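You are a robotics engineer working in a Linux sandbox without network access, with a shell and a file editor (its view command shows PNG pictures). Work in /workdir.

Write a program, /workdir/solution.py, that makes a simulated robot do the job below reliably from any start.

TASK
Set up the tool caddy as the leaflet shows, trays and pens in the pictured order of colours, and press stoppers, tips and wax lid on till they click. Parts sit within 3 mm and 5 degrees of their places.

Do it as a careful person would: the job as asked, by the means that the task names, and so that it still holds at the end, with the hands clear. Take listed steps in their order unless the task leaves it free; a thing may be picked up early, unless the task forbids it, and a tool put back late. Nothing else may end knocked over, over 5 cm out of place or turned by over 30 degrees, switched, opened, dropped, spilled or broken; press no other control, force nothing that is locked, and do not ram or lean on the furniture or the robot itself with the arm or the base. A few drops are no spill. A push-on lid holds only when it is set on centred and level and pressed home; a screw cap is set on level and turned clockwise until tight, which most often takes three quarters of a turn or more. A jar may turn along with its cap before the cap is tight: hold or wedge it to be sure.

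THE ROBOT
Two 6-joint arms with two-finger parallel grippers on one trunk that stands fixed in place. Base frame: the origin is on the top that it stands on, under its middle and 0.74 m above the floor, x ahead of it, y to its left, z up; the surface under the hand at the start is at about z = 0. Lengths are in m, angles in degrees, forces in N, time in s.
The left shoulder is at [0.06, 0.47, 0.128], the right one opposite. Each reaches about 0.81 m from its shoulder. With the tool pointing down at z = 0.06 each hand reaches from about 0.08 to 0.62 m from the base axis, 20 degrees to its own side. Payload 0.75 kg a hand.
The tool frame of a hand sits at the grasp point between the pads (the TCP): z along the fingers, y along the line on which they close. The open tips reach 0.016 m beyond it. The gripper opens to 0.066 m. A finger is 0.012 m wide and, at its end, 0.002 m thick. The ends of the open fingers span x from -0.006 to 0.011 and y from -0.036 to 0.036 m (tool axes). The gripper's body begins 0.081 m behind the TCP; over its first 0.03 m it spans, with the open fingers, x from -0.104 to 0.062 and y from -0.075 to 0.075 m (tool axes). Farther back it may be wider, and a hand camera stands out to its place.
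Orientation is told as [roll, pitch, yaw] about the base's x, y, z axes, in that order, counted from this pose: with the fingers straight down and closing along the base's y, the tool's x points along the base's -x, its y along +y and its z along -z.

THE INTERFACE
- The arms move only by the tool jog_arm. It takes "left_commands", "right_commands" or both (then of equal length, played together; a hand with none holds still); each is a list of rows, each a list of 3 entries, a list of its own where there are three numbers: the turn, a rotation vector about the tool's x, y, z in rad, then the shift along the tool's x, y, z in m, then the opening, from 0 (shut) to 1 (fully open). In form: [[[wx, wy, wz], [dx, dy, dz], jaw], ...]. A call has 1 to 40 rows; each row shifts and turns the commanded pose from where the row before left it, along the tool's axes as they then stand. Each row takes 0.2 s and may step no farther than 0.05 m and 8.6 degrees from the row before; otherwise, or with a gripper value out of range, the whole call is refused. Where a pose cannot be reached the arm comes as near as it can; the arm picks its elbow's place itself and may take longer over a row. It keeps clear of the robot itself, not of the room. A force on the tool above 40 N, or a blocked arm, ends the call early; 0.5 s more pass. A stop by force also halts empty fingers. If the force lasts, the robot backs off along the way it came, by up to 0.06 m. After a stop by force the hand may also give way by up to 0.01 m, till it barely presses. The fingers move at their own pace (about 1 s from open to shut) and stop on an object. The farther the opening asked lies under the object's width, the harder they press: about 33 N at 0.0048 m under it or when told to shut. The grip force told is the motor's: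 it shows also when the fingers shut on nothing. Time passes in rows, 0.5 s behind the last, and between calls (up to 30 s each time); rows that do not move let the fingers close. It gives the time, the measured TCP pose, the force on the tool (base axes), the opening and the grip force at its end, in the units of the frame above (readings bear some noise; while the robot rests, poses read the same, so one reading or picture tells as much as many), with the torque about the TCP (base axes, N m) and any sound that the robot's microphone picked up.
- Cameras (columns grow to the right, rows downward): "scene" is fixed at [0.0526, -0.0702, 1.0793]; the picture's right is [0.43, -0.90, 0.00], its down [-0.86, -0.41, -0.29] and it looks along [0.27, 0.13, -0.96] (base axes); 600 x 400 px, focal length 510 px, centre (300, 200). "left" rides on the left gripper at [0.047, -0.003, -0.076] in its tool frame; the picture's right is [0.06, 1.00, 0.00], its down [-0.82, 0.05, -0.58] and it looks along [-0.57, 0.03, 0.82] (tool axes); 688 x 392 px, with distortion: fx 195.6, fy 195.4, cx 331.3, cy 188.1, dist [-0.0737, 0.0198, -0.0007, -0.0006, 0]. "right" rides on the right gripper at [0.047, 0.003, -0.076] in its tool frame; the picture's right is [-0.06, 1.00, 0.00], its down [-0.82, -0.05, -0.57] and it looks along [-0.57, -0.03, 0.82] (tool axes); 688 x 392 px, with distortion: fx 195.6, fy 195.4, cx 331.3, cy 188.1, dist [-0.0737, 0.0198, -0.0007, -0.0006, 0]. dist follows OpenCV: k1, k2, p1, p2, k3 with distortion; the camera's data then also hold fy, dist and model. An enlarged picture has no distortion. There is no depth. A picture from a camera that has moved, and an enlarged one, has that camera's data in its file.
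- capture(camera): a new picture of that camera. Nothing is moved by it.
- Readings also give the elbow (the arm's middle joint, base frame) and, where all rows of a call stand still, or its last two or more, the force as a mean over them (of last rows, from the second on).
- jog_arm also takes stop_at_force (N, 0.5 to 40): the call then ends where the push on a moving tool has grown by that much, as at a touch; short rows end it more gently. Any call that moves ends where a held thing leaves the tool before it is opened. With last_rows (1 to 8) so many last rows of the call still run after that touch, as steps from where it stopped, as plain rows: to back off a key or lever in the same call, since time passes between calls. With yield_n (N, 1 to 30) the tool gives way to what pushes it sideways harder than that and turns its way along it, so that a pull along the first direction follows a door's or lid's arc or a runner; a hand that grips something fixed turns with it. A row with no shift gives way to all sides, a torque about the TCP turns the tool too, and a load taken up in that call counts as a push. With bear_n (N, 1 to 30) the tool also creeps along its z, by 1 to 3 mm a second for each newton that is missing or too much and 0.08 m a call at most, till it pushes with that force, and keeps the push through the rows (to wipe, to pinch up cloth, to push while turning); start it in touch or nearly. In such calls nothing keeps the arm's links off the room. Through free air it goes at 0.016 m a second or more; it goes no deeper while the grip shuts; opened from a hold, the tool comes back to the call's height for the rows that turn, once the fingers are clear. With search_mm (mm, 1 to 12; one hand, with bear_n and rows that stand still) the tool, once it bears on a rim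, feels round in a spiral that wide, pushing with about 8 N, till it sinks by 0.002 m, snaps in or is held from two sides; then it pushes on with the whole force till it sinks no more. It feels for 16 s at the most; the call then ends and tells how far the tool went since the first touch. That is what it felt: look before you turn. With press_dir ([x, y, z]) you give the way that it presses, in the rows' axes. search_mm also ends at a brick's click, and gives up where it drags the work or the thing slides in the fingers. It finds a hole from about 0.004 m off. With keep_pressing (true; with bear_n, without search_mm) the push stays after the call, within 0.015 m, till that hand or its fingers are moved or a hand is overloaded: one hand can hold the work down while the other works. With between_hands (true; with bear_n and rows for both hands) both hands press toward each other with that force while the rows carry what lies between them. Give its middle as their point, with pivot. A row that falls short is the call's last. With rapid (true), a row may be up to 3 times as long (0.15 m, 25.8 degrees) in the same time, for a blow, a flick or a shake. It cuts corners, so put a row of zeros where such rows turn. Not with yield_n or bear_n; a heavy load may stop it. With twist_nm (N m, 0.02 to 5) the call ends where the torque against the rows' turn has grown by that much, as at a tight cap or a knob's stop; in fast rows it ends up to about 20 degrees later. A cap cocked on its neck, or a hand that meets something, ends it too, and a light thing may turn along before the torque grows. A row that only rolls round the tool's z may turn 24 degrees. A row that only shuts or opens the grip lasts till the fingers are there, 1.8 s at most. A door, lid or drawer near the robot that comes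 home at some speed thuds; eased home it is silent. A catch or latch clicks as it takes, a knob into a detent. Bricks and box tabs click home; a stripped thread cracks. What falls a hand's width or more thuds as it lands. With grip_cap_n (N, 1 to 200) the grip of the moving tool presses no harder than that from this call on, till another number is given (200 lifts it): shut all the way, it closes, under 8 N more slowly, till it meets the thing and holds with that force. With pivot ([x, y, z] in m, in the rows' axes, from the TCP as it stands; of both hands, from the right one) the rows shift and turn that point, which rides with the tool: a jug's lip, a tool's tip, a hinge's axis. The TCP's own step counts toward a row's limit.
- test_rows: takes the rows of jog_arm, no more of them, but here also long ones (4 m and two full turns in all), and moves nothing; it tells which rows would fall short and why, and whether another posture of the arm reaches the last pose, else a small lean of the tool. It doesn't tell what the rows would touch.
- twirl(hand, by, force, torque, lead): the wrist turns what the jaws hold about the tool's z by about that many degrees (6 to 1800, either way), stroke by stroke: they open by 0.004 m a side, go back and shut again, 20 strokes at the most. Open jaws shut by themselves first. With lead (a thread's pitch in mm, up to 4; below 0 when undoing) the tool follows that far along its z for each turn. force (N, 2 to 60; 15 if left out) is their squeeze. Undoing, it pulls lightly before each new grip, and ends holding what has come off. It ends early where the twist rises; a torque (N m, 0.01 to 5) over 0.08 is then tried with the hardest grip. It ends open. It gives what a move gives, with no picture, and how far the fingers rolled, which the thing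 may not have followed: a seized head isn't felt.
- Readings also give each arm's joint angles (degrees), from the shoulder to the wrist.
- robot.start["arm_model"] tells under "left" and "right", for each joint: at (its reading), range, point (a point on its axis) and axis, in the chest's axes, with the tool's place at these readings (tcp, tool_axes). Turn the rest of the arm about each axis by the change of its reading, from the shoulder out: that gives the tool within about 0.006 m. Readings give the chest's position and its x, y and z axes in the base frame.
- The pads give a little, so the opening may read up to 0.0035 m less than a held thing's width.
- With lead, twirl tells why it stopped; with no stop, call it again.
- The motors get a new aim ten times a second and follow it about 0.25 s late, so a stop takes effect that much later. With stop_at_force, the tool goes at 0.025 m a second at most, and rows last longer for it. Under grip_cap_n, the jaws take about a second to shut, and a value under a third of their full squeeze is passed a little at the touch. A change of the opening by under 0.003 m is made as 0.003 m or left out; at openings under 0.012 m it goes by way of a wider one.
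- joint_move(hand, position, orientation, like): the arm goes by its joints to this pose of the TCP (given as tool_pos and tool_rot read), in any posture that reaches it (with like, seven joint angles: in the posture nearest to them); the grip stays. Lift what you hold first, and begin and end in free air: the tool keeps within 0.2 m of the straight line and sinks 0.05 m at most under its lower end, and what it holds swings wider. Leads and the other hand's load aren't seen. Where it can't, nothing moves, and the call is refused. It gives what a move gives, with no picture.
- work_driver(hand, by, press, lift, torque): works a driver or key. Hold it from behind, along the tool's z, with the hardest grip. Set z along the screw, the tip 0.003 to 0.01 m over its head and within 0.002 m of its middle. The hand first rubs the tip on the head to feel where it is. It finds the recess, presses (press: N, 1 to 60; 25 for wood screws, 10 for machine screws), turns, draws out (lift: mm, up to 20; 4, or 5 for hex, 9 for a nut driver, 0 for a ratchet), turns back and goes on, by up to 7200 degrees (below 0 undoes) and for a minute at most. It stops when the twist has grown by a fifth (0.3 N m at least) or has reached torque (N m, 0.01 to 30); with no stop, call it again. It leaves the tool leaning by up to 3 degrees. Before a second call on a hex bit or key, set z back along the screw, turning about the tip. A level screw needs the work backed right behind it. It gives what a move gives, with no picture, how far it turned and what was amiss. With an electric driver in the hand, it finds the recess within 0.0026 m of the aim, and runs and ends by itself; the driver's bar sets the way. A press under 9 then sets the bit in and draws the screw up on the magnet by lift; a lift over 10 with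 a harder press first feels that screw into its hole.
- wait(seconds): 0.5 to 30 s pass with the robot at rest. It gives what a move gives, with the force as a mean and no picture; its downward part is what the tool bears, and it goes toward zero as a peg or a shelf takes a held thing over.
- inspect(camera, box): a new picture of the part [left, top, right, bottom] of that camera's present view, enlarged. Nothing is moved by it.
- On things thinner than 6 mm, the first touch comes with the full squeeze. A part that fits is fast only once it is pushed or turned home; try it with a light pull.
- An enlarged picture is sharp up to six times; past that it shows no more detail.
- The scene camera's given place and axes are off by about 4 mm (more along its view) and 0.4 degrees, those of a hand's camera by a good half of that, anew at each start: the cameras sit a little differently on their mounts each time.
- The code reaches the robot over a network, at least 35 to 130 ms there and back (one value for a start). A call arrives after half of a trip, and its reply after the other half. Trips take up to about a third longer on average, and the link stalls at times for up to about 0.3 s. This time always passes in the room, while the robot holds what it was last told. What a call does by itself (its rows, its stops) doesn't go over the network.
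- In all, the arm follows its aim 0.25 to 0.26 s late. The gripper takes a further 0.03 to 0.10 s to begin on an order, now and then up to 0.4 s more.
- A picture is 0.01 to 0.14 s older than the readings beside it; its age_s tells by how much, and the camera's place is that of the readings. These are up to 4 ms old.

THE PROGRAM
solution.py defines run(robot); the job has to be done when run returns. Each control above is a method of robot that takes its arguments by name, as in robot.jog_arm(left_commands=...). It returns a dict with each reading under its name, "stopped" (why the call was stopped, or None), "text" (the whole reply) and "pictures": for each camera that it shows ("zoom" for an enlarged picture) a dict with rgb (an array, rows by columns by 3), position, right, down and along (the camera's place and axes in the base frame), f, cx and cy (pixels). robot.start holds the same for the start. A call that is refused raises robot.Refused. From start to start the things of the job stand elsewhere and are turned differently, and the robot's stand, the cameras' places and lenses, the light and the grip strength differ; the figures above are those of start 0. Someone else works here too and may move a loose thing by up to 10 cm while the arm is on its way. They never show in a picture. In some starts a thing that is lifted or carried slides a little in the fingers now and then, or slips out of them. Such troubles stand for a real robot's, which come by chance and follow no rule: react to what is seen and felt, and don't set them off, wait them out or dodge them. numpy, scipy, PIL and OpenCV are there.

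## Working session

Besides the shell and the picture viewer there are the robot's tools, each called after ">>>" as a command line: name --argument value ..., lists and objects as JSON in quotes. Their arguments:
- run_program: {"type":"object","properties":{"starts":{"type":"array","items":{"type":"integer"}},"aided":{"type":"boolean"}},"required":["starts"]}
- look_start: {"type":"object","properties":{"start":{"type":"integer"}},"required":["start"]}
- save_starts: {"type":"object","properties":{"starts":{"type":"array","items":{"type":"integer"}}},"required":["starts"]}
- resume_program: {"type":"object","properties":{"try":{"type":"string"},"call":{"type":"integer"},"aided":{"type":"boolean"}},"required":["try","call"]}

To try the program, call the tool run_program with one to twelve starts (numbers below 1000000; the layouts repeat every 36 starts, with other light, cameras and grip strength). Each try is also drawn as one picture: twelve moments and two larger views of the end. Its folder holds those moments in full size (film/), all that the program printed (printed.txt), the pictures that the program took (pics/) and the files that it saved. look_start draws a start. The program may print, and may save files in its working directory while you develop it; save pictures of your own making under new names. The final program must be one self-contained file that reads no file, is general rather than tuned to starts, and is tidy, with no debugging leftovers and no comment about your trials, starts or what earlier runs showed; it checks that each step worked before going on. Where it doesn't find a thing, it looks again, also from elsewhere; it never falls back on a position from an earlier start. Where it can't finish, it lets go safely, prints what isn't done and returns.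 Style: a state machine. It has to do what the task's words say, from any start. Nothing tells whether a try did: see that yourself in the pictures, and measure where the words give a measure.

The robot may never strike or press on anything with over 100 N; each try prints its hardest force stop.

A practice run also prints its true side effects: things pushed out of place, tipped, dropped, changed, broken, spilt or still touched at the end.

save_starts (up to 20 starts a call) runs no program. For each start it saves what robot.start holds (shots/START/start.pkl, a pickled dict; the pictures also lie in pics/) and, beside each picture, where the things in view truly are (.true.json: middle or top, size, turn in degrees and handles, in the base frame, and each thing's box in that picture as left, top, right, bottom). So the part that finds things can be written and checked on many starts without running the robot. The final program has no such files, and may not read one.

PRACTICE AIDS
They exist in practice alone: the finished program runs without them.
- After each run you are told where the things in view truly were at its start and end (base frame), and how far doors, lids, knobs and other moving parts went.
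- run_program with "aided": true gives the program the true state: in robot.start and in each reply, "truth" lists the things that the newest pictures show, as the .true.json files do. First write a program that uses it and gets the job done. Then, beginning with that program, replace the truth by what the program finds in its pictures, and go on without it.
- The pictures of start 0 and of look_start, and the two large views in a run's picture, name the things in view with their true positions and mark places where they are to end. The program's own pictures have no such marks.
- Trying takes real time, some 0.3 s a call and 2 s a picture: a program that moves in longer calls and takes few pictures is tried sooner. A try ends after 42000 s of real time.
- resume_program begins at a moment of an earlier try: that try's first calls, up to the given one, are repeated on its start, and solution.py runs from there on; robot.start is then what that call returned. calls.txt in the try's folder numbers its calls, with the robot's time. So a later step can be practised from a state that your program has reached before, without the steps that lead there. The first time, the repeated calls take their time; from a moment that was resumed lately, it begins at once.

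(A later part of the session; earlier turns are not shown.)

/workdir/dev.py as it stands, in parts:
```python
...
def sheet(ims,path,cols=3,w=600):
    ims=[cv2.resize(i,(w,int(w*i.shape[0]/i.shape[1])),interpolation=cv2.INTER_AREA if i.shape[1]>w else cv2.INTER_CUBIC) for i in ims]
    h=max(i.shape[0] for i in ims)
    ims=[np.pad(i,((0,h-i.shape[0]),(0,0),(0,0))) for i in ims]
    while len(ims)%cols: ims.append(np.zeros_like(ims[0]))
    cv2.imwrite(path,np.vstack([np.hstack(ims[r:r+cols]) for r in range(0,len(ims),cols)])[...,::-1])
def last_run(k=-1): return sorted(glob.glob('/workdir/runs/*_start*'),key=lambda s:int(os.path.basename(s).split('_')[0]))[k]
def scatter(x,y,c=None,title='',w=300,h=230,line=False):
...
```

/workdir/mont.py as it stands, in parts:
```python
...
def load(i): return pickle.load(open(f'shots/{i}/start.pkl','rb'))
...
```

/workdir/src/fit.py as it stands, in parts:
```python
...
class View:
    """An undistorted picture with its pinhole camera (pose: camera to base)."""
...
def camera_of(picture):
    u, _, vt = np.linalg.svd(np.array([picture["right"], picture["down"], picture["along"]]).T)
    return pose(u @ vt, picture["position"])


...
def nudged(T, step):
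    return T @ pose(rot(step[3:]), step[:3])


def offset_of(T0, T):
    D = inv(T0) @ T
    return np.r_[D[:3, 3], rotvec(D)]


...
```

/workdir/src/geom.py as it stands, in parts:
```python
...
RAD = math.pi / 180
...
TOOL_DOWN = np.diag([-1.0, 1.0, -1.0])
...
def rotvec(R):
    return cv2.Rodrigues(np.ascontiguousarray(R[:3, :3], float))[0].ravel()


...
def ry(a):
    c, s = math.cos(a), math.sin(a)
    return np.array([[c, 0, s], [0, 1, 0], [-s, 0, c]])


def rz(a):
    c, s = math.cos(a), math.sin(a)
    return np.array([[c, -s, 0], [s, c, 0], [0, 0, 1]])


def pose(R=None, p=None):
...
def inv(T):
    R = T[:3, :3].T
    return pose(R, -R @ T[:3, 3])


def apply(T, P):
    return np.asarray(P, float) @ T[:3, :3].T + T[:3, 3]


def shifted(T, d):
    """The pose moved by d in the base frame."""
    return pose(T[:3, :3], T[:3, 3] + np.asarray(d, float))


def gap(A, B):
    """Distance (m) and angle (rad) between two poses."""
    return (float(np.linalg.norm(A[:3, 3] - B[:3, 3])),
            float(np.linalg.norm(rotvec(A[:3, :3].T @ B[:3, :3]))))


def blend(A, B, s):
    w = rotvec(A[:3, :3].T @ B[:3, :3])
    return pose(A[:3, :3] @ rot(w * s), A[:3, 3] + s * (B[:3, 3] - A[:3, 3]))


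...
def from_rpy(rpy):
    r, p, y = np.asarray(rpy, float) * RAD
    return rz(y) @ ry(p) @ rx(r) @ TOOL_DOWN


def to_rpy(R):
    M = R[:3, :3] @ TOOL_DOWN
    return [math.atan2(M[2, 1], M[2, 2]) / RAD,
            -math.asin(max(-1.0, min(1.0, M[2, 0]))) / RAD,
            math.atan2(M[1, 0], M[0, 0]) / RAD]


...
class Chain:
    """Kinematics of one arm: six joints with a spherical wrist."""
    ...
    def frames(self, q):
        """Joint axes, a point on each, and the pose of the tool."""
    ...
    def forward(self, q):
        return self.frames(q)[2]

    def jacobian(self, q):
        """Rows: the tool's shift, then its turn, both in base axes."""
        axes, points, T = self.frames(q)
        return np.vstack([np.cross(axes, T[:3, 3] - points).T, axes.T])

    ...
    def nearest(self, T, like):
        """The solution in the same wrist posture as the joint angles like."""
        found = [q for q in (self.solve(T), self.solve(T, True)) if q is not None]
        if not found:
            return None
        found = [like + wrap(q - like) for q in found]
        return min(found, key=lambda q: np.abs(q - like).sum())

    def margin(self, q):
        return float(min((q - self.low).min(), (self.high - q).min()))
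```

View /workdir/v/a.png

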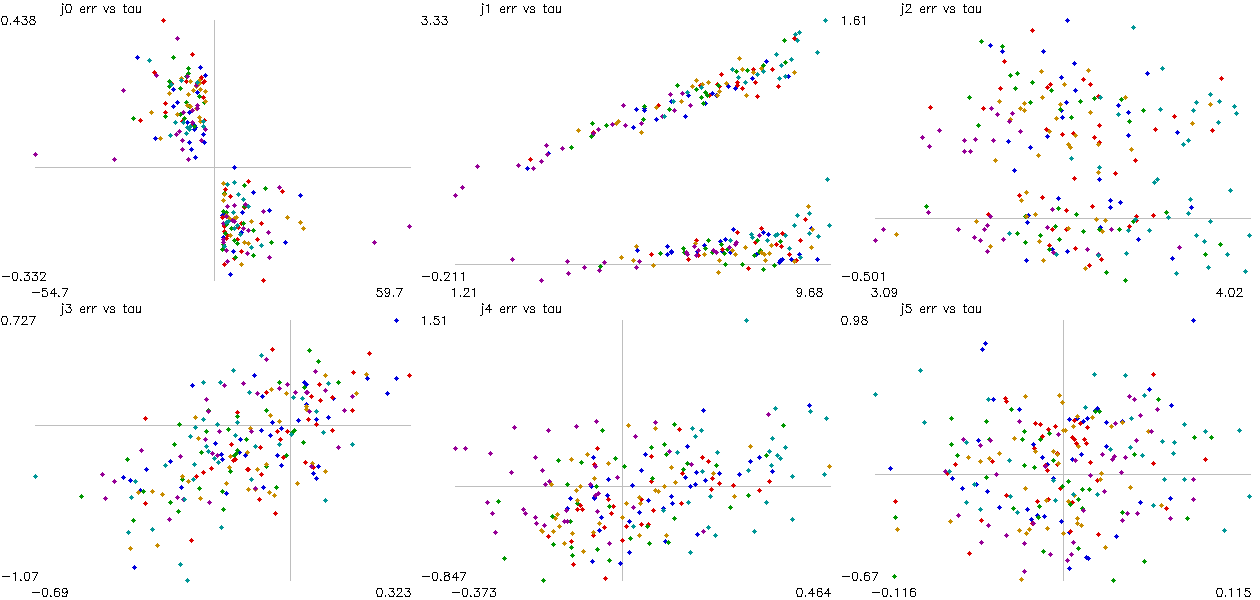

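```bash
cd /workdir && cut -c1-150 runs/009_start13/printed.txt; head -12 runs/009_start13/calls.txt | cut -c1-300; head -30 runs/010_start0/calls.txt | tail -8 | cut -c1-400; ls -la --time-style=full-iso runs/010_start*/log.pkl; ls runs/010_start0
```

```text
A 9.7 [-0.1   0.27  0.7  -0.06  0.17 -0.19] [-1.8  3.6 -5.7] [0.9, 0.7, -0.1] [-5.27, 6.78, -0.65]
A 18.2 [-0.11  0.28  0.68 -0.06  0.18 -0.2 ] [-1.7  3.6 -5.7] [0.9, 0.7, -0.1] [-5.12, 6.69, -0.52]
A 26.8 [-0.11  0.28  0.68 -0.06  0.18 -0.2 ] [-1.7  3.6 -5.7] [0.9, 0.7, -0.1] [-5.24, 6.62, -0.5]
A 35.4 [-0.11  0.28  0.67 -0.06  0.19 -0.2 ] [-1.7  3.6 -5.6] [0.9, 0.7, -0.1] [-5.18, 6.59, -0.52]
Arot 44.8 [-0.12  0.22  0.67  0.14  0.02 -0.56] [-1.7  2.8 -5.2] [0.6, 0.7, -0.4] None
Arot 53.3 [ 0.    0.48  0.29  0.12  0.15 -1.43] [-1.6  1.2 -5.3] [0.6, 0.7, -1.4] None
Arot 61.9 [ 0.04  0.55  0.26  0.04  0.18 -2.18] [-1.6  1.2 -5.7] [0.7, 0.7, -2.2] None
B 63.6 [-0.13  0.28 -0.11 -0.16 -0.3  -0.2 ] [ 2.2 -0.1 -1.7] [0.0, -0.2, -0.1] None
B 65.3 [-0.23  0.07  0.08 -0.02 -0.44 -0.23] [ 2.2  0.4 -1. ] [-0.2, -0.2, 0.0] None
B 67.0 [-0.26  0.17 -0.01  0.07 -0.23 -0.18] [ 2.   0.6 -1.3] [-0.1, 0.0, 0.1] None
B 68.6 [-0.2   0.17  0.03 -0.01 -0.34 -0.1 ] [ 1.9  0.3 -1.5] [-0.1, -0.1, 0.1] None
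B 70.3 [-0.16  0.12  0.15 -0.09 -0.47 -0.14] [ 1.8  0.3 -1.7] [-0.1, -0.2, 0.0] None
B 72.0 [-0.17  0.24  0.01 -0.08 -0.32 -0.15] [ 1.9  0.3 -2. ] [0.0, -0.1, 0.0] None
B 73.6 [-0.2   0.16  0.12 -0.09 -0.48 -0.18] [ 2.2  0.4 -1.9] [-0.1, -0.2, 0.0] None
B 75.3 [-0.16  0.12  0.05 -0.16 -0.3  -0.03] [ 1.9  0.6 -1.2] [0.0, -0.2, 0.1] None
D 76.8 [-0.14  0.08  0.22 -0.08 -0.37 -0.12] [ 1.2  0.7 -1.8] [0.0, -0.1, 0.0] [0.85, -0.5, 2.4]
D 78.6 [-0.13  0.07  0.24 -0.08 -0.38 -0.11] [ 1.1  0.7 -1.8] [0.0, -0.1, 0.0] [0.83, -0.18, 2.59]
D 80.1 [-0.13  0.07  0.24 -0.08 -0.38 -0.11] [ 1.1  0.7 -1.8] [0.0, -0.1, 0.0] [1.01, -0.22, 2.57]
D 81.7 [-0.13  0.07  0.24 -0.08 -0.38 -0.11] [ 1.1  0.7 -1.8] [0.0, -0.1, 0.0] [0.66, -0.26, 2.43]
D 83.3 [-0.1   0.12  0.16 -0.14 -0.27 -0.07] [ 1.1  0.7 -1.8] [0.1, -0.1, 0.0] [0.79, -0.2, 2.53]
D 84.9 [-0.1   0.12  0.16 -0.14 -0.27 -0.07] [ 1.1  0.7 -1.8] [0.1, -0.1, 0.0] [0.59, -0.46, 2.49]
D 86.5 [-0.1   0.12  0.16 -0.14 -0.27 -0.07] [ 1.1  0.7 -1.8] [0.1, -0.1, 0.0] [0.72, -0.32, 2.28]
D 88.0 [-0.1   0.12  0.16 -0.14 -0.27 -0.07] [ 1.1  0.7 -1.8] [0.1, -0.1, 0.0] [0.86, -0.32, 2.16]
E 89.8 [-0.08  0.07  0.35 -0.07 -0.35 -0.07] [ 0.4  0.9 -2.4] [0.1, 0.0, 0.0] [1.15, -0.55, 2.45]
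E 91.6 [-0.08  0.07  0.35 -0.07 -0.35 -0.07] [ 0.4  0.9 -2.4] [0.1, 0.0, 0.0] [1.35, -0.42, 2.77]
E 93.4 [-0.06  0.22  0.3  -0.13 -0.37 -0.03] [ 0.6  0.7 -3.3] [0.2, 0.0, 0.0] [-1.06, 1.61, 2.05]
E 95.2 [-0.06  0.22  0.3  -0.13 -0.37 -0.03] [ 0.6  0.7 -3.3] [0.2, 0.0, 0.0] [-1.2, 1.51, 1.7]
E 97.0 [-0.09  0.26  0.23 -0.06 -0.28 -0.08] [ 0.6  0.7 -3.3] [0.2, 0.1, 0.0] [-2.08, 2.76, 0.33]
E 98.7 [-0.09  0.26  0.23 -0.06 -0.28 -0.08] [ 0.6  0.7 -3.3] [0.2, 0.1, 0.0] [-1.99, 2.72, 0.31]
E 100.5 [-0.09  0.26  0.23 -0.06 -0.28 -0.08] [ 0.6  0.7 -3.3] [0.2, 0.1, 0.0] [-2.23, 2.8, 0.25]
E 102.3 [-0.09  0.26  0.23 -0.06 -0.28 -0.08] [ 0.6  0.7 -3.3] [0.2, 0.1, 0.0] [-2.33, 2.97, 0.35]
F 103.1 [-0.09  0.26  0.23 -0.06 -0.28 -0.08] [ 0.6  0.7 -3.3] [0.2, 0.1, 0.0] None
F 103.8 [-0.09  0.26  0.23 -0.06 -0.28 -0.08] [ 0.6  0.7 -3.3] [0.2, 0.1, 0.0] None
F 104.6 [-0.09  0.26  0.23 -0.06 -0.28 -0.08] [ 0.6  0.7 -3.3] [0.2, 0.1, 0.0] None
F 105.4 [-0.09  0.26  0.23 -0.06 -0.28 -0.08] [ 0.6  0.7 -3.3] [0.2, 0.1, 0.0] None
F 106.2 [-0.09  0.26  0.23 -0.06 -0.28 -0.08] [ 0.6  0.7 -3.3] [0.2, 0.1, 0.0] None
F 107.0 [-0.09  0.26  0.23 -0.06 -0.28 -0.08] [ 0.6  0.7 -3.3] [0.2, 0.1, 0.0] None
G 107.7 [-0.09  0.26  0.23 -0.06 -0.28 -0.08] [ 0.6  0.7 -3.3] [0.2, 0.1, 0.0] None
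G 108.5 [-0.09  0.26  0.23 -0.06 -0.28 -0.08] [ 0.6  0.7 -3.3] [0.2, 0.1, 0.0] None
G 109.3 [-0.1   0.25  0.27 -0.06 -0.3  -0.09] [ 0.6  0.8 -3.4] [0.2, 0.1, 0.0] None
G 110.1 [-0.1   0.25  0.27 -0.06 -0.3  -0.09] [ 0.6  0.8 -3.4] [0.2, 0.1, 0.0] None
G 110.8 [-0.02  0.25  0.27 -0.06 -0.3  -0.01] [ 0.1  0.4 -3.4] [0.2, 0.1, 0.0] None
G 111.6 [-0.02  0.25  0.27 -0.06 -0.3  -0.01] [ 0.1  0.4 -3.4] [0.2, 0.1, 0.0] None
G 112.4 [ 0.04  0.24  0.28 -0.06 -0.31  0.06] [-0.3  0.1 -3.4] [0.2, 0.1, 0.0] None
G 113.2 [ 0.2   0.46  0.4  -0.08 -0.    0.02] [-2.3  0.6 -5.7] [0.7, 0.5, -0.2] None
G 114.0 [ 0.22  0.46  0.39 -0.14  0.08  0.05] [-2.4  0.8 -5.7] [0.8, 0.5, -0.2] None
G 114.8 [ 0.22  0.46  0.39 -0.14  0.08  0.05] [-2.4  0.8 -5.7] [0.8, 0.5, -0.2] None
G 115.5 [ 0.33  0.5   0.3  -0.14  0.14  0.06] [-2.9  0.1 -5.5] [0.8, 0.5, -0.3] None
G 116.3 [ 0.33  0.5   0.3  -0.14  0.14  0.06] [-2.9  0.1 -5.5] [0.8, 0.5, -0.3] None
G 117.1 [ 0.4   0.45  0.37 -0.14  0.11  0.03] [-3.5 -0.1 -5.5] [0.8, 0.5, -0.4] None
G 117.8 [ 0.4   0.45  0.37 -0.14  0.11  0.03] [-3.5 -0.1 -5.5] [0.8, 0.5, -0.4] None
G 118.6 [ 0.4   0.45  0.37 -0.14  0.11  0.03] [-3.5 -0.1 -5.5] [0.8, 0.5, -0.4] None
G 119.4 [ 0.49  0.46  0.35 -0.14  0.12  0.02] [-4.  -0.6 -5.5] [0.8, 0.5, -0.5] None
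H 125.6 [-0.21  0.2   0.72  0.13 -0.16 -0.25] [-0.9  3.  -5.3] [0.5, 0.6, 0.0] None
H 130.9 [-0.12  0.26  0.62  0.05 -0.17 -0.14] [-0.9  2.3 -5.2] [0.5, 0.5, 0.0] None
H 136.3 [-0.24  0.22  0.73  0.13 -0.18 -0.27] [-0.7  3.1 -5.5] [0.5, 0.6, 0.0] None
H 141.7 [-0.19  0.48  0.44  0.05 -0.21 -0.2 ] [ 0.1  1.9 -6.1] [0.5, 0.5, 0.0] None
H 147.3 [-0.21  0.37  0.54  0.05 -0.2  -0.22] [-0.1  2.4 -5.7] [0.5, 0.5, 0.0] None
H 152.7 [-0.18  0.23  0.78  0.13 -0.24 -0.21] [-1.1  2.8 -5.8] [0.5, 0.6, 0.0] None
H 158.1 [-0.03  0.28  0.66  0.13 -0.17 -0.06] [-1.8  1.8 -5.6] [0.5, 0.6, 0.0] None
H 163.4 [-0.14  0.24  0.71  0.05 -0.25 -0.15] [-0.9  2.5 -5.6] [0.5, 0.5, 0.0] None
H 168.8 [-0.16  0.22  0.67  0.05 -0.19 -0.17] [-0.8  2.6 -5.2] [0.5, 0.5, 0.0] None
H 174.2 [-0.23  0.12  0.87  0.13 -0.22 -0.26] [-1.1  3.4 -5.4] [0.5, 0.6, 0.0] None
H 179.6 [-0.13  0.27  0.61  0.05 -0.18 -0.15] [-0.8  2.3 -5.3] [0.5, 0.5, 0.0] None
H 184.9 [-0.17  0.15  0.85  0.13 -0.23 -0.2 ] [-1.4  3.  -5.5] [0.5, 0.6, 0.0] None
1 1.1 s joint_move
2 9.7 s jog_arm
3 18.2 s jog_arm
4 26.8 s jog_arm
5 35.4 s jog_arm
6 36.2 s joint_move
7 44.8 s jog_arm
8 53.3 s jog_arm
9 61.9 s jog_arm
10 62.7 s joint_move
11 63.6 s joint_move
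12 64.4 s joint_move
23 34.8 s inspect
24 36.8 s joint_move
25 37.6 s joint_move
26 37.8 s inspect
27 39.8 s joint_move
28 41.7 s joint_move
29 44.1 s joint_move
30 44.2 s inspect
-rw-r--r-- 1 agent agent 80585839 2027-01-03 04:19:17.428774590 +0000 runs/010_start0/log.pkl
-rw-r--r-- 1 agent agent 80585848 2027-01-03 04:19:04.156774105 +0000 runs/010_start3/log.pkl
-rw-r--r-- 1 agent agent 80585672 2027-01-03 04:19:08.812774275 +0000 runs/010_start5/log.pkl
calls.txt
film
film.png
log.pkl
pics
printed.txt
solution.py
```

```bash
cd /workdir && cat > src/arm.py <<'E'
from fit import *

# ---------------------------------------------------------------- the arms

FULL_OPENING = 0.066


class Arm:
    """One arm with its hand camera: calibrated kinematics and moves that allow for friction."""

    # Prior spreads: the stand's shift and turn, the joints' zeros, the camera's shift and turn.
    SPREAD = np.r_[0.006, 0.006, 0.002, np.array([0.3, 0.3, 0.3, 1.5, 0.4, 0.5, 2.5, 2.5, 2.5]) * RAD,
                   [0.003] * 3, [0.25 * RAD] * 3]
    STIFFNESS = np.array([30.0, 58.0, 170.0, 30.0, 40.0, 20.0])

    def __init__(self, robot, name):
        start = robot.start
        self.robot, self.name = robot, name
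        self.chain = Chain(start["arm_model"][name], start["chest position"])
        self.q = np.array(start[name + "_joint angles"])[Chain.USED] * RAD
        self.note(start)
        self.aim, self.bias, self.jaw = self.q.copy(), np.zeros(6), 1.0
        self.optics = {k: v for k, v in start["pictures"][name].items() if k != "rgb"}
        self.size = np.array(start["pictures"][name]["rgb"].shape[1::-1])
        self.drawn_mount = inv(self.chain.forward(self.q)) @ camera_of(self.optics)
        self.calibrate(np.zeros(len(self.SPREAD)))

    # Kinematics

    def calibrate(self, errors):
        self.errors = errors
        shoulder = pose(None, self.chain.shoulder)
        self.stand = nudged(shoulder, errors[:6]) @ inv(shoulder)
        self.zeros = errors[6:12]
        self.mount = nudged(self.drawn_mount, errors[12:])

    def tool(self, q=None):
        """The true pose of the tool at these joint readings."""
        return self.stand @ self.chain.forward((self.q if q is None else q) + self.zeros)

    def camera(self, q=None):
        return self.tool(q) @ self.mount

    def solve(self, T):
        """Joint readings for a true tool pose; None out of reach or near a singular posture."""
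        q = self.chain.solve(inv(self.stand) @ T)
        if q is None:
            return None
        q = q - self.zeros
        usable = (self.chain.margin(q) > 4 * RAD and q[2] > 30 * RAD and q[4] > 12 * RAD
                  and abs(q[3]) < 140 * RAD)
        return q if usable else None

    def line(self, start, goal, step=0.01):
        """Joint readings along a straight move of the tool; None if it leaves the reach."""
        distance, angle = gap(start, goal)
        count = max(1, math.ceil(distance / step), math.ceil(angle / (3 * RAD)))
        path = [self.solve(blend(start, goal, (k + 1) / count)) for k in range(count)]
        if any(q is None for q in path) or np.abs(np.diff(path, axis=0)).max(initial=0) > 0.6:
            return None
        return path

    # Friction

    def play(self, q):
        """Where each joint rests against its aim under gravity, and half its dead band."""
        axes, points, T = self.chain.frames(q)
        torque = np.zeros(6)
        for weight, at, last in ((7.8, 0.3 * points[1] + 0.7 * points[2], 2),
                                 (7.4, (points[2] + points[3]) / 2, 3),
                                 (8.3, apply(T, [-0.018, 0, -0.115]), 6)):
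            torque[:last] -= weight * np.cross(axes, at - points)[:last, 2]
        sag = np.array([0, 0.22, 0.4, -0.05, -0.04, 0]) + np.array([0, 0.153, 0, 0.6, 0.6, 0.5]) * torque
        band = np.array([0.13, 0.5 + 0.08 * abs(torque[1]), 0.42, 0.15, 0.22, 0.14])
        return sag * RAD, band * RAD

    def lead(self):
        """How far each aim lies ahead of its joint."""
        return self.aim - self.q + self.play(self.q)[0] - self.bias

    # Commands

    def note(self, reply):
        reading = pose(from_rpy(reply[self.name + "_tool_rot"]), reply[self.name + "_tool_pos"])
        joints = np.array(reply[self.name + "_joint angles"])[Chain.USED] * RAD
        solved = self.chain.nearest(reading, joints)
        self.q = joints if solved is None else solved
        self.width = reply[self.name + "_grip_width"]
        self.force = np.array(reply.get(self.name + "_mean force") or reply[self.name + "_wrist_force"])
        self.reply = reply

    def reset(self, q):
        """Goes to q by the joints, after which the arm's aim is known again."""
        T = self.chain.forward(q)
        self.note(self.robot.joint_move(hand=self.name, position=T[:3, 3].tolist(), orientation=to_rpy(T),
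                                        like=np.insert(q / RAD, 2, 0.0).tolist()))
        self.aim, self.bias = q.copy(), np.zeros(6)

    def send(self, aims, jaw=None, **options):
        """Plays joint aims as rows. False if the robot ended the call early."""
        self.jaw = self.jaw if jaw is None else float(np.clip(jaw, 0, 1))
        rows, at, before = [], self.chain.forward(self.aim), self.aim
        for aim in aims:
            distance, angle = gap(self.chain.forward(before), self.chain.forward(aim))
            count = max(1, math.ceil(distance / 0.04), math.ceil(angle / (7 * RAD)),
                        math.ceil(np.abs(aim - before).max() / (10 * RAD)))
            for k in range(count):
                step = offset_of(at, self.chain.forward(before + (aim - before) * (k + 1) / count)).round(4)
                rows.append([step[3:].tolist(), step[:3].tolist(), self.jaw])
                at = nudged(at, step)
            before = aim
        self.heard = ""
        for first in range(0, len(rows), 40):
            self.note(self.robot.jog_arm(**{self.name + "_commands": rows[first:first + 40]}, **options))
            self.heard += self.reply["text"]
            if self.reply["stopped"]:
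                return False
        self.aim = before
        return True

    def follow(self, path, jaw=None, free=True):
        """Takes the joints along a path, each led through its dead band first."""
        lead, start = self.lead(), self.q
        aims, before, run = [], start, np.zeros(6)
        for q in path:
            move = q - before
            sag, band = self.play(q)
            wanted = np.where(np.abs(move) > 0.02 * RAD, np.sign(move) * band, np.clip(lead, -band, band))
            if not aims and np.abs(wanted - lead).max() > 0.2 * RAD:
                aims.append(start - self.play(start)[0] + self.bias + lead + 0.8 * (wanted - lead))
            aims.append(q - sag + self.bias + wanted)
            run = np.where(run * move >= 0, run + move, move)
            lead, before = wanted, q
        if not self.send(aims, jaw):
            return False
        if free:
            slid = np.abs(run) - np.sign(run) * (before - self.q) > 0.12 * RAD
            self.bias += np.where(slid, self.lead() - np.sign(run) * self.play(self.q)[1], 0)
        return True

    def correction(self, T, point=None):
        """Joint readings that bring the tool, foremost a point fixed to it, to T; the wrist does the fine part."""
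        now = self.tool()
        arm = np.zeros(3) if point is None else now[:3, :3] @ point
        turn = rotvec(T[:3, :3] @ now[:3, :3].T)
        miss = np.r_[T[:3, 3] - now[:3, 3] + np.cross(turn, arm), turn]
        J = self.chain.jacobian(self.q + self.zeros)
        J[:3] += np.cross(J[3:].T, arm).T
        scale = 1 / np.array([0.0002, 0.0002, 0.0008, 0.5 * RAD, 0.5 * RAD, 0.15 * RAD])
        lead, band = self.lead(), self.play(self.q)[1]
        doubt = (np.abs(J * scale[:, None]) ** 2).sum(0) * (0.035 * RAD) ** 2
        best = None
        for chosen in range(8):
            used = np.r_[[chosen >> j & 1 for j in range(3)], 1, 1, 1].astype(bool)
            move = np.zeros(6)
            move[used] = np.linalg.lstsq(J[:, used] * scale[:, None], miss * scale, rcond=None)[0]
            cost = (((J @ move - miss) * scale) ** 2).sum() + (doubt * used * np.where(move * lead < 0.5 * band * np.abs(move), 4, 1)).sum()
            if best is None or cost < best[0]:
                best = cost, move
        return self.q + best[1]

    def look(self, points=None, most=6.0):
        """An enlarged picture that holds these points (base frame), or the whole view."""
        low, high = np.zeros(2), self.size.astype(float)
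        if points is not None:
            C = apply(inv(self.camera()), points)
            xy = np.clip(C[:, :2] / np.maximum(C[:, 2:], 0.01), -2, 2)
            square = np.minimum((xy ** 2).sum(1, keepdims=True), 4)
            k1, k2 = self.optics["dist"][:2]
            uv = xy * (1 + k1 * square + k2 * square ** 2) * self.optics["f"] + [self.optics["cx"], self.optics["cy"]]
            uv = np.clip(uv, 0, self.size)
            half = self.size * max(0.5 / most, (np.ptp(uv, axis=0) / self.size).max() / 2)
            middle = np.clip((uv.min(0) + uv.max(0)) / 2, half, self.size - half)
            low, high = middle - half, middle + half
        return self.zoom(np.r_[low, high])

    def zoom(self, box):
        picture = self.robot.inspect(camera=self.name, box=[int(round(b)) for b in box])["pictures"]["zoom"]
        q = self.chain.nearest(camera_of(picture) @ inv(self.drawn_mount), self.q)
        view = View(picture, self.camera(q))
        view.arm, view.q, view.opening = self, q, self.width
        return view
E
cat > solution.py <<'E'
import sys,time; sys.path.insert(0,'/workdir')
from dev import *
from arm import *
def run(robot):
    rng=np.random.default_rng(1); log=[]; t0=time.time()
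    a=Arm(robot,'left'); b=Arm(robot,'right')
    b.reset(b.solve(pose(TOOL_DOWN,[0.33,-0.47,0.3])))
    a.reset(a.solve(pose(TOOL_DOWN,[0.33,0.2,0.2])))
    def go(path,tag):
        s=dict(tag=tag,q0=a.q,aim0=a.aim,lead0=a.lead(),want=path[-1],t0=a.reply['t'],w0=time.time())
        ok=a.follow(path); s.update(q=a.q,aim=a.aim,ok=ok,t=a.reply['t'],w=time.time(),joints=a.reply['left_joint angles'],err=np.r_[a.tool()[:3,3]-T[:3,3],rotvec(a.tool()[:3,:3]@T[:3,:3].T)]); log.append(s)
    for i in range(14):
        while True:
            T=pose(rz(rng.uniform(-1,1))@ry(rng.uniform(-.6,.2))@TOOL_DOWN,[rng.uniform(.25,.36),rng.uniform(-.08,.15),0.09])
            if a.solve(T) is not None and a.solve(shifted(T,[0,0,.03])) is not None: break
        U=shifted(T,[0,0,.03]); go([a.solve(U)],'transit')
        go(a.line(a.tool(),T),'down')
        for k in range(4): go([a.correction(T) if i%2 else a.solve(T)],f'fix{i%2}{k}')
        T=shifted(T,[rng.normal()*.001,rng.normal()*.001,-0.003])
        for k in range(3): go([a.correction(T) if i%2 else a.solve(T)],f'step{i%2}{k}')
    pickle.dump(log,open('log.pkl','wb')); print(time.time()-t0)
E
```

```text
(no output)
```

>>> run_program --starts '[0,1]'

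```text
start 0: the program ran to its end; ended at 155 s after 128 calls; force stops 0; side effects: none; picture: runs/011_start0/film.png
truly, at the start (base frame, m): tool caddy middle [0.334, 0.005, 0.017], turned -91.0 degrees; spouted tray middle [0.258, 0.269, 0.009], turned 154.0 degrees; spouted tray middle [0.12, 0.113, 0.009], turned -9.0 degrees; spouted tray middle [0.379, 0.41, 0.009], turned 52.0 degrees; spouted tray middle [0.469, 0.205, 0.009], turned 5.0 degrees; resin pen middle [0.252, -0.351, 0.019], turned -80.0 degrees; resin pen middle [0.236, -0.255, 0.019], turned -80.0 degrees; resin pen middle [0.244, -0.304, 0.019], turned -80.0 degrees; wax pot middle [0.193, -0.163, 0.011], turned 42.0 degrees; spout stopper middle [0.385, 0.303, 0.005], turned 79.0 degrees; spout stopper middle [0.155, 0.299, 0.005], turned -133.0 degrees; spout stopper middle [0.546, 0.283, 0.005], turned -39.0 degrees; spout stopper middle [0.395, 0.175, 0.005], turned 30.0 degrees; placer tip middle [0.362, -0.171, 0.007], turned 131.0 degrees; placer tip middle [0.355, -0.292, 0.007], turned -114.0 degrees; placer tip middle [0.359, -0.443, 0.007], turned 107.0 degrees
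truly, at the end (base frame, m): tool caddy middle [0.334, 0.005, 0.017], turned -91.0 degrees; spouted tray middle [0.258, 0.269, 0.009], turned 154.0 degrees; spouted tray middle [0.12, 0.113, 0.009], turned -9.0 degrees; spouted tray middle [0.379, 0.41, 0.009], turned 52.0 degrees; spouted tray middle [0.469, 0.205, 0.009], turned 5.0 degrees; resin pen middle [0.252, -0.351, 0.019], turned -80.0 degrees; resin pen middle [0.236, -0.255, 0.019], turned -80.0 degrees; resin pen middle [0.244, -0.304, 0.019], turned -80.0 degrees; wax pot middle [0.193, -0.163, 0.011], turned 42.0 degrees; spout stopper middle [0.385, 0.303, 0.005], turned 79.0 degrees; spout stopper middle [0.155, 0.299, 0.005], turned -133.0 degrees; spout stopper middle [0.546, 0.283, 0.005], turned -39.0 degrees; spout stopper middle [0.395, 0.175, 0.005], turned 30.0 degrees; placer tip middle [0.362, -0.171, 0.007], turned 131.0 degrees; placer tip middle [0.355, -0.292, 0.007], turned -114.0 degrees; placer tip middle [0.359, -0.443, 0.007], turned 107.0 degrees
94.4556496143341

start 1: the program ran to its end; ended at 154 s after 128 calls; force stops 0; side effects: none; picture: runs/011_start1/film.png
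truly, at the start (base frame, m): tool caddy middle [0.377, -0.056, 0.017], turned -99.0 degrees; spouted tray middle [0.231, 0.185, 0.009], turned -145.0 degrees; spouted tray middle [0.16, 0.319, 0.009], turned -149.0 degrees; spouted tray middle [0.38, 0.291, 0.009], turned 156.0 degrees; spouted tray middle [0.146, -0.025, 0.009], turned 82.0 degrees; resin pen middle [0.222, -0.356, 0.019], turned -52.0 degrees; resin pen middle [0.162, -0.28, 0.019], turned -52.0 degrees; resin pen middle [0.192, -0.319, 0.019], turned -52.0 degrees; wax pot middle [0.13, -0.106, 0.011], turned 152.0 degrees; spout stopper middle [0.446, 0.366, 0.005], turned -164.0 degrees; spout stopper middle [0.417, 0.209, 0.005], turned 31.0 degrees; spout stopper middle [0.31, 0.244, 0.005], turned 169.0 degrees; spout stopper middle [0.356, 0.144, 0.005], turned 145.0 degrees; placer tip middle [0.21, -0.108, 0.007], turned -48.0 degrees; placer tip middle [0.372, -0.427, 0.007], turned -1.0 degrees; placer tip middle [0.349, -0.294, 0.007], turned -134.0 degrees
truly, at the end (base frame, m): tool caddy middle [0.377, -0.056, 0.017], turned -99.0 degrees; spouted tray middle [0.231, 0.185, 0.009], turned -145.0 degrees; spouted tray middle [0.16, 0.319, 0.009], turned -149.0 degrees; spouted tray middle [0.38, 0.291, 0.009], turned 156.0 degrees; spouted tray middle [0.146, -0.025, 0.009], turned 82.0 degrees; resin pen middle [0.222, -0.356, 0.019], turned -52.0 degrees; resin pen middle [0.162, -0.28, 0.019], turned -52.0 degrees; resin pen middle [0.192, -0.319, 0.019], turned -52.0 degrees; wax pot middle [0.13, -0.106, 0.011], turned 152.0 degrees; spout stopper middle [0.446, 0.366, 0.005], turned -164.0 degrees; spout stopper middle [0.417, 0.209, 0.005], turned 31.0 degrees;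 spout stopper middle [0.31, 0.244, 0.005], turned 169.0 degrees; spout stopper middle [0.356, 0.144, 0.005], turned 145.0 degrees; placer tip middle [0.21, -0.108, 0.007], turned -48.0 degrees; placer tip middle [0.372, -0.427, 0.007], turned -1.0 degrees; placer tip middle [0.349, -0.294, 0.007], turned -134.0 degrees
98.72845649719238
```

```bash
cd /workdir && cat > t6.py <<'E'
from dev import *
L=sum([pickle.load(open(last_run(k)+'/log.pkl','rb')) for k in (-1,-2)],[])
for tag in sorted(set(s['tag'] for s in L)):
    S=[s for s in L if s['tag']==tag]; E=np.array([s['err'] for s in S])*np.r_[[1000]*3,[1/RAD]*3]; Q=np.array([s['q']-s['want'] for s in S])/RAD
    print(tag,len(S),np.sqrt((E**2).mean(0)).round(2),np.sqrt((Q**2).mean(0)).round(2),np.mean([s['t']-s['t0'] for s in S]).round(2),np.mean([s['w']-s['w0'] for s in S]).round(2))
ims=[]
S=[s for s in L if s['tag'][:3] in('fix','ste')]
for j in range(6):
    ims.append(scatter([np.clip((s['want']-s['q0'])[j]/RAD,-.7,.7) for s in S],[np.clip((s['q']-s['q0'])[j]/RAD,-.7,.7) for s in S],[int((s['want']-s['q0'])[j]*s['lead0'][j]<0) for s in S],f'j{j} got vs wanted (red=reversal)',w=450,h=400))
sheet(ims,'v/a.png',3,450)
E
python3 t6.py
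```

```text
down 28 [1.22 1.34 1.69 0.23 0.16 0.29] [0.13 0.35 0.75 0.2  0.5  0.27] 1.56 0.95
fix00 14 [0.56 0.6  1.61 0.26 0.22 0.19] [0.1  0.22 0.33 0.19 0.3  0.23] 1.04 0.7
fix01 14 [0.73 1.15 1.24 0.22 0.15 0.17] [0.1  0.17 0.29 0.14 0.19 0.24] 1.05 0.71
fix02 14 [0.96 0.75 0.99 0.23 0.19 0.18] [0.08 0.14 0.2  0.13 0.24 0.17] 1.04 0.67
fix03 14 [0.6  0.84 0.55 0.24 0.16 0.18] [0.08 0.16 0.23 0.11 0.33 0.18] 1.06 0.7
fix10 14 [0.53 0.98 1.58 0.22 0.32 0.25] [0.09 0.21 0.43 0.15 0.33 0.31] 1.01 0.61
fix11 14 [0.46 0.84 5.65 0.63 0.5  0.21] [0.07 0.6  0.19 0.14 0.27 0.27] 1.06 0.65
fix12 14 [0.64 0.9  0.91 0.31 0.38 0.24] [0.05 0.12 0.23 0.19 0.2  0.25] 1.04 0.61
fix13 14 [0.62 0.77 0.89 0.23 0.38 0.18] [0.04 0.09 0.11 0.13 0.21 0.24] 1.02 0.6
step00 14 [0.72 0.83 1.03 0.18 0.12 0.15] [0.07 0.24 0.48 0.14 0.35 0.15] 1.08 0.67
step01 14 [0.78 1.14 1.71 0.3  0.18 0.1 ] [0.06 0.15 0.34 0.11 0.32 0.09] 1.03 0.67
step02 14 [1.   1.13 1.28 0.2  0.22 0.14] [0.07 0.17 0.37 0.13 0.25 0.11] 1.06 0.66
step10 14 [0.64 0.8  1.08 0.29 0.33 0.27] [0.05 0.13 0.29 0.19 0.26 0.26] 1.01 0.63
step11 14 [0.58 1.12 1.58 0.41 0.41 0.16] [0.03 0.13 0.32 0.16 0.35 0.18] 1.04 0.66
step12 14 [0.94 1.63 1.73 0.35 0.43 0.23] [0.03 0.14 0.44 0.2  0.21 0.24] 1.05 0.68
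transit 28 [ 1.46  2.07 30.69  0.53  0.37  0.28] [0.16 0.58 0.84 0.22 0.47 0.37] 1.95 1.2
```

View /workdir/v/a.png

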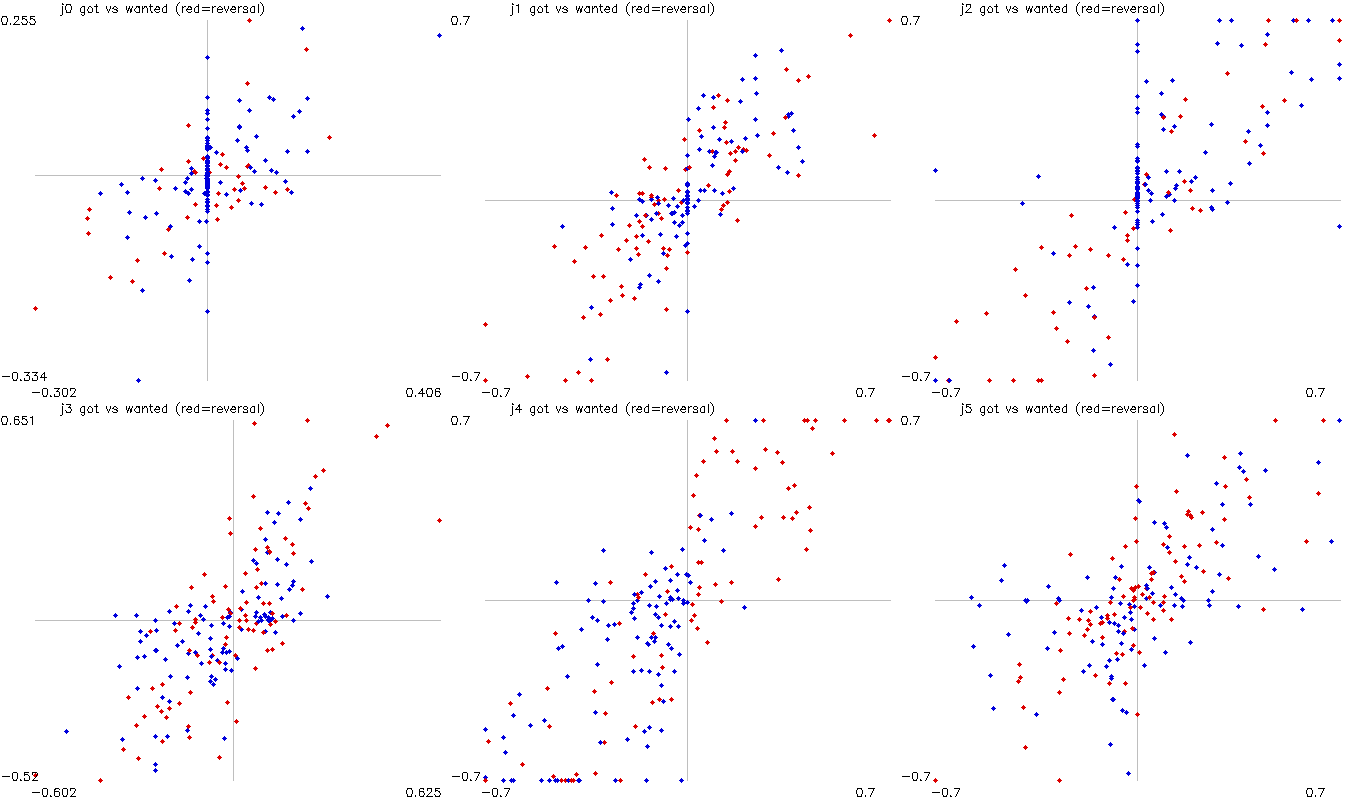

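```bash
cd /workdir && cat > solution.py <<'E'
import sys,time; sys.path.insert(0,'/workdir')
from dev import *
from arm import *
def run(robot):
    log=[]
    a=Arm(robot,'left'); b=Arm(robot,'right')
    b.reset(b.solve(pose(TOOL_DOWN,[0.33,-0.47,0.3])))
    q0=a.solve(pose(ry(-0.3)@TOOL_DOWN,[0.33,0.05,0.09]))
    for j in range(6):
        a.reset(q0); st=[.05,.14,.08,.05,.05,.05][j]
        for k in list(range(1,17))+list(range(15,-13,-1))+list(range(-11,1)):
            a.send([q0+np.eye(6)[j]*st*k*RAD]); log.append((j,k*st,(a.q-q0)/RAD,a.reply['left_joint angles'],a.force,a.reply['left_ft_torque']))
    pickle.dump(log,open('log.pkl','wb'))
E
```

```text
(no output)
```

>>> run_program --starts '[0]'

```text
start 0: the program ran to its end; ended at 293 s after 343 calls; force stops 0; side effects: none; picture: runs/012_start0/film.png
truly, at the start (base frame, m): tool caddy middle [0.334, 0.005, 0.017], turned -91.0 degrees; spouted tray middle [0.258, 0.269, 0.009], turned 154.0 degrees; spouted tray middle [0.12, 0.113, 0.009], turned -9.0 degrees; spouted tray middle [0.379, 0.41, 0.009], turned 52.0 degrees; spouted tray middle [0.469, 0.205, 0.009], turned 5.0 degrees; resin pen middle [0.252, -0.351, 0.019], turned -80.0 degrees; resin pen middle [0.236, -0.255, 0.019], turned -80.0 degrees; resin pen middle [0.244, -0.304, 0.019], turned -80.0 degrees; wax pot middle [0.193, -0.163, 0.011], turned 42.0 degrees; spout stopper middle [0.385, 0.303, 0.005], turned 79.0 degrees; spout stopper middle [0.155, 0.299, 0.005], turned -133.0 degrees; spout stopper middle [0.546, 0.283, 0.005], turned -39.0 degrees; spout stopper middle [0.395, 0.175, 0.005], turned 30.0 degrees; placer tip middle [0.362, -0.171, 0.007], turned 131.0 degrees; placer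 tip middle [0.355, -0.292, 0.007], turned -114.0 degrees; placer tip middle [0.359, -0.443, 0.007], turned 107.0 degrees
truly, at the end (base frame, m): tool caddy middle [0.334, 0.005, 0.017], turned -91.0 degrees; spouted tray middle [0.258, 0.269, 0.009], turned 154.0 degrees; spouted tray middle [0.12, 0.113, 0.009], turned -9.0 degrees; spouted tray middle [0.379, 0.41, 0.009], turned 52.0 degrees; spouted tray middle [0.469, 0.205, 0.009], turned 5.0 degrees; resin pen middle [0.252, -0.351, 0.019], turned -80.0 degrees; resin pen middle [0.236, -0.255, 0.019], turned -80.0 degrees; resin pen middle [0.244, -0.304, 0.019], turned -80.0 degrees; wax pot middle [0.193, -0.163, 0.011], turned 42.0 degrees; spout stopper middle [0.385, 0.303, 0.005], turned 79.0 degrees; spout stopper middle [0.155, 0.299, 0.005], turned -133.0 degrees; spout stopper middle [0.546, 0.283, 0.005], turned -39.0 degrees; spout stopper middle [0.395, 0.175, 0.005], turned 30.0 degrees; placer tip middle [0.362, -0.171, 0.007], turned 131.0 degrees; placer tip middle [0.355, -0.292, 0.007], turned -114.0 degrees; placer tip middle [0.359, -0.443, 0.007], turned 107.0 degrees
```

```bash
cd /workdir && cat > t6.py <<'E'
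from dev import *
L=pickle.load(open(last_run()+'/log.pkl','rb')); ims=[]
for j in range(6):
    S=[s for s in L if s[0]==j]; n=len(S); Q=np.array([s[2] for s in S]); Q=Q-Q[0]
    im=scatter(np.tile(np.arange(n),7),np.r_[Q.T.ravel(),[s[1] for s in S]],np.repeat([0,1,2,3,4,5,0],n),f'ramp j{j}  (blue0 red1 green2 orange3 purple4 teal5)',w=600,h=450); ims.append(im)
sheet(ims,'v/a.png',3,600)
E
python3 t6.py
```

```text
(no output)
```

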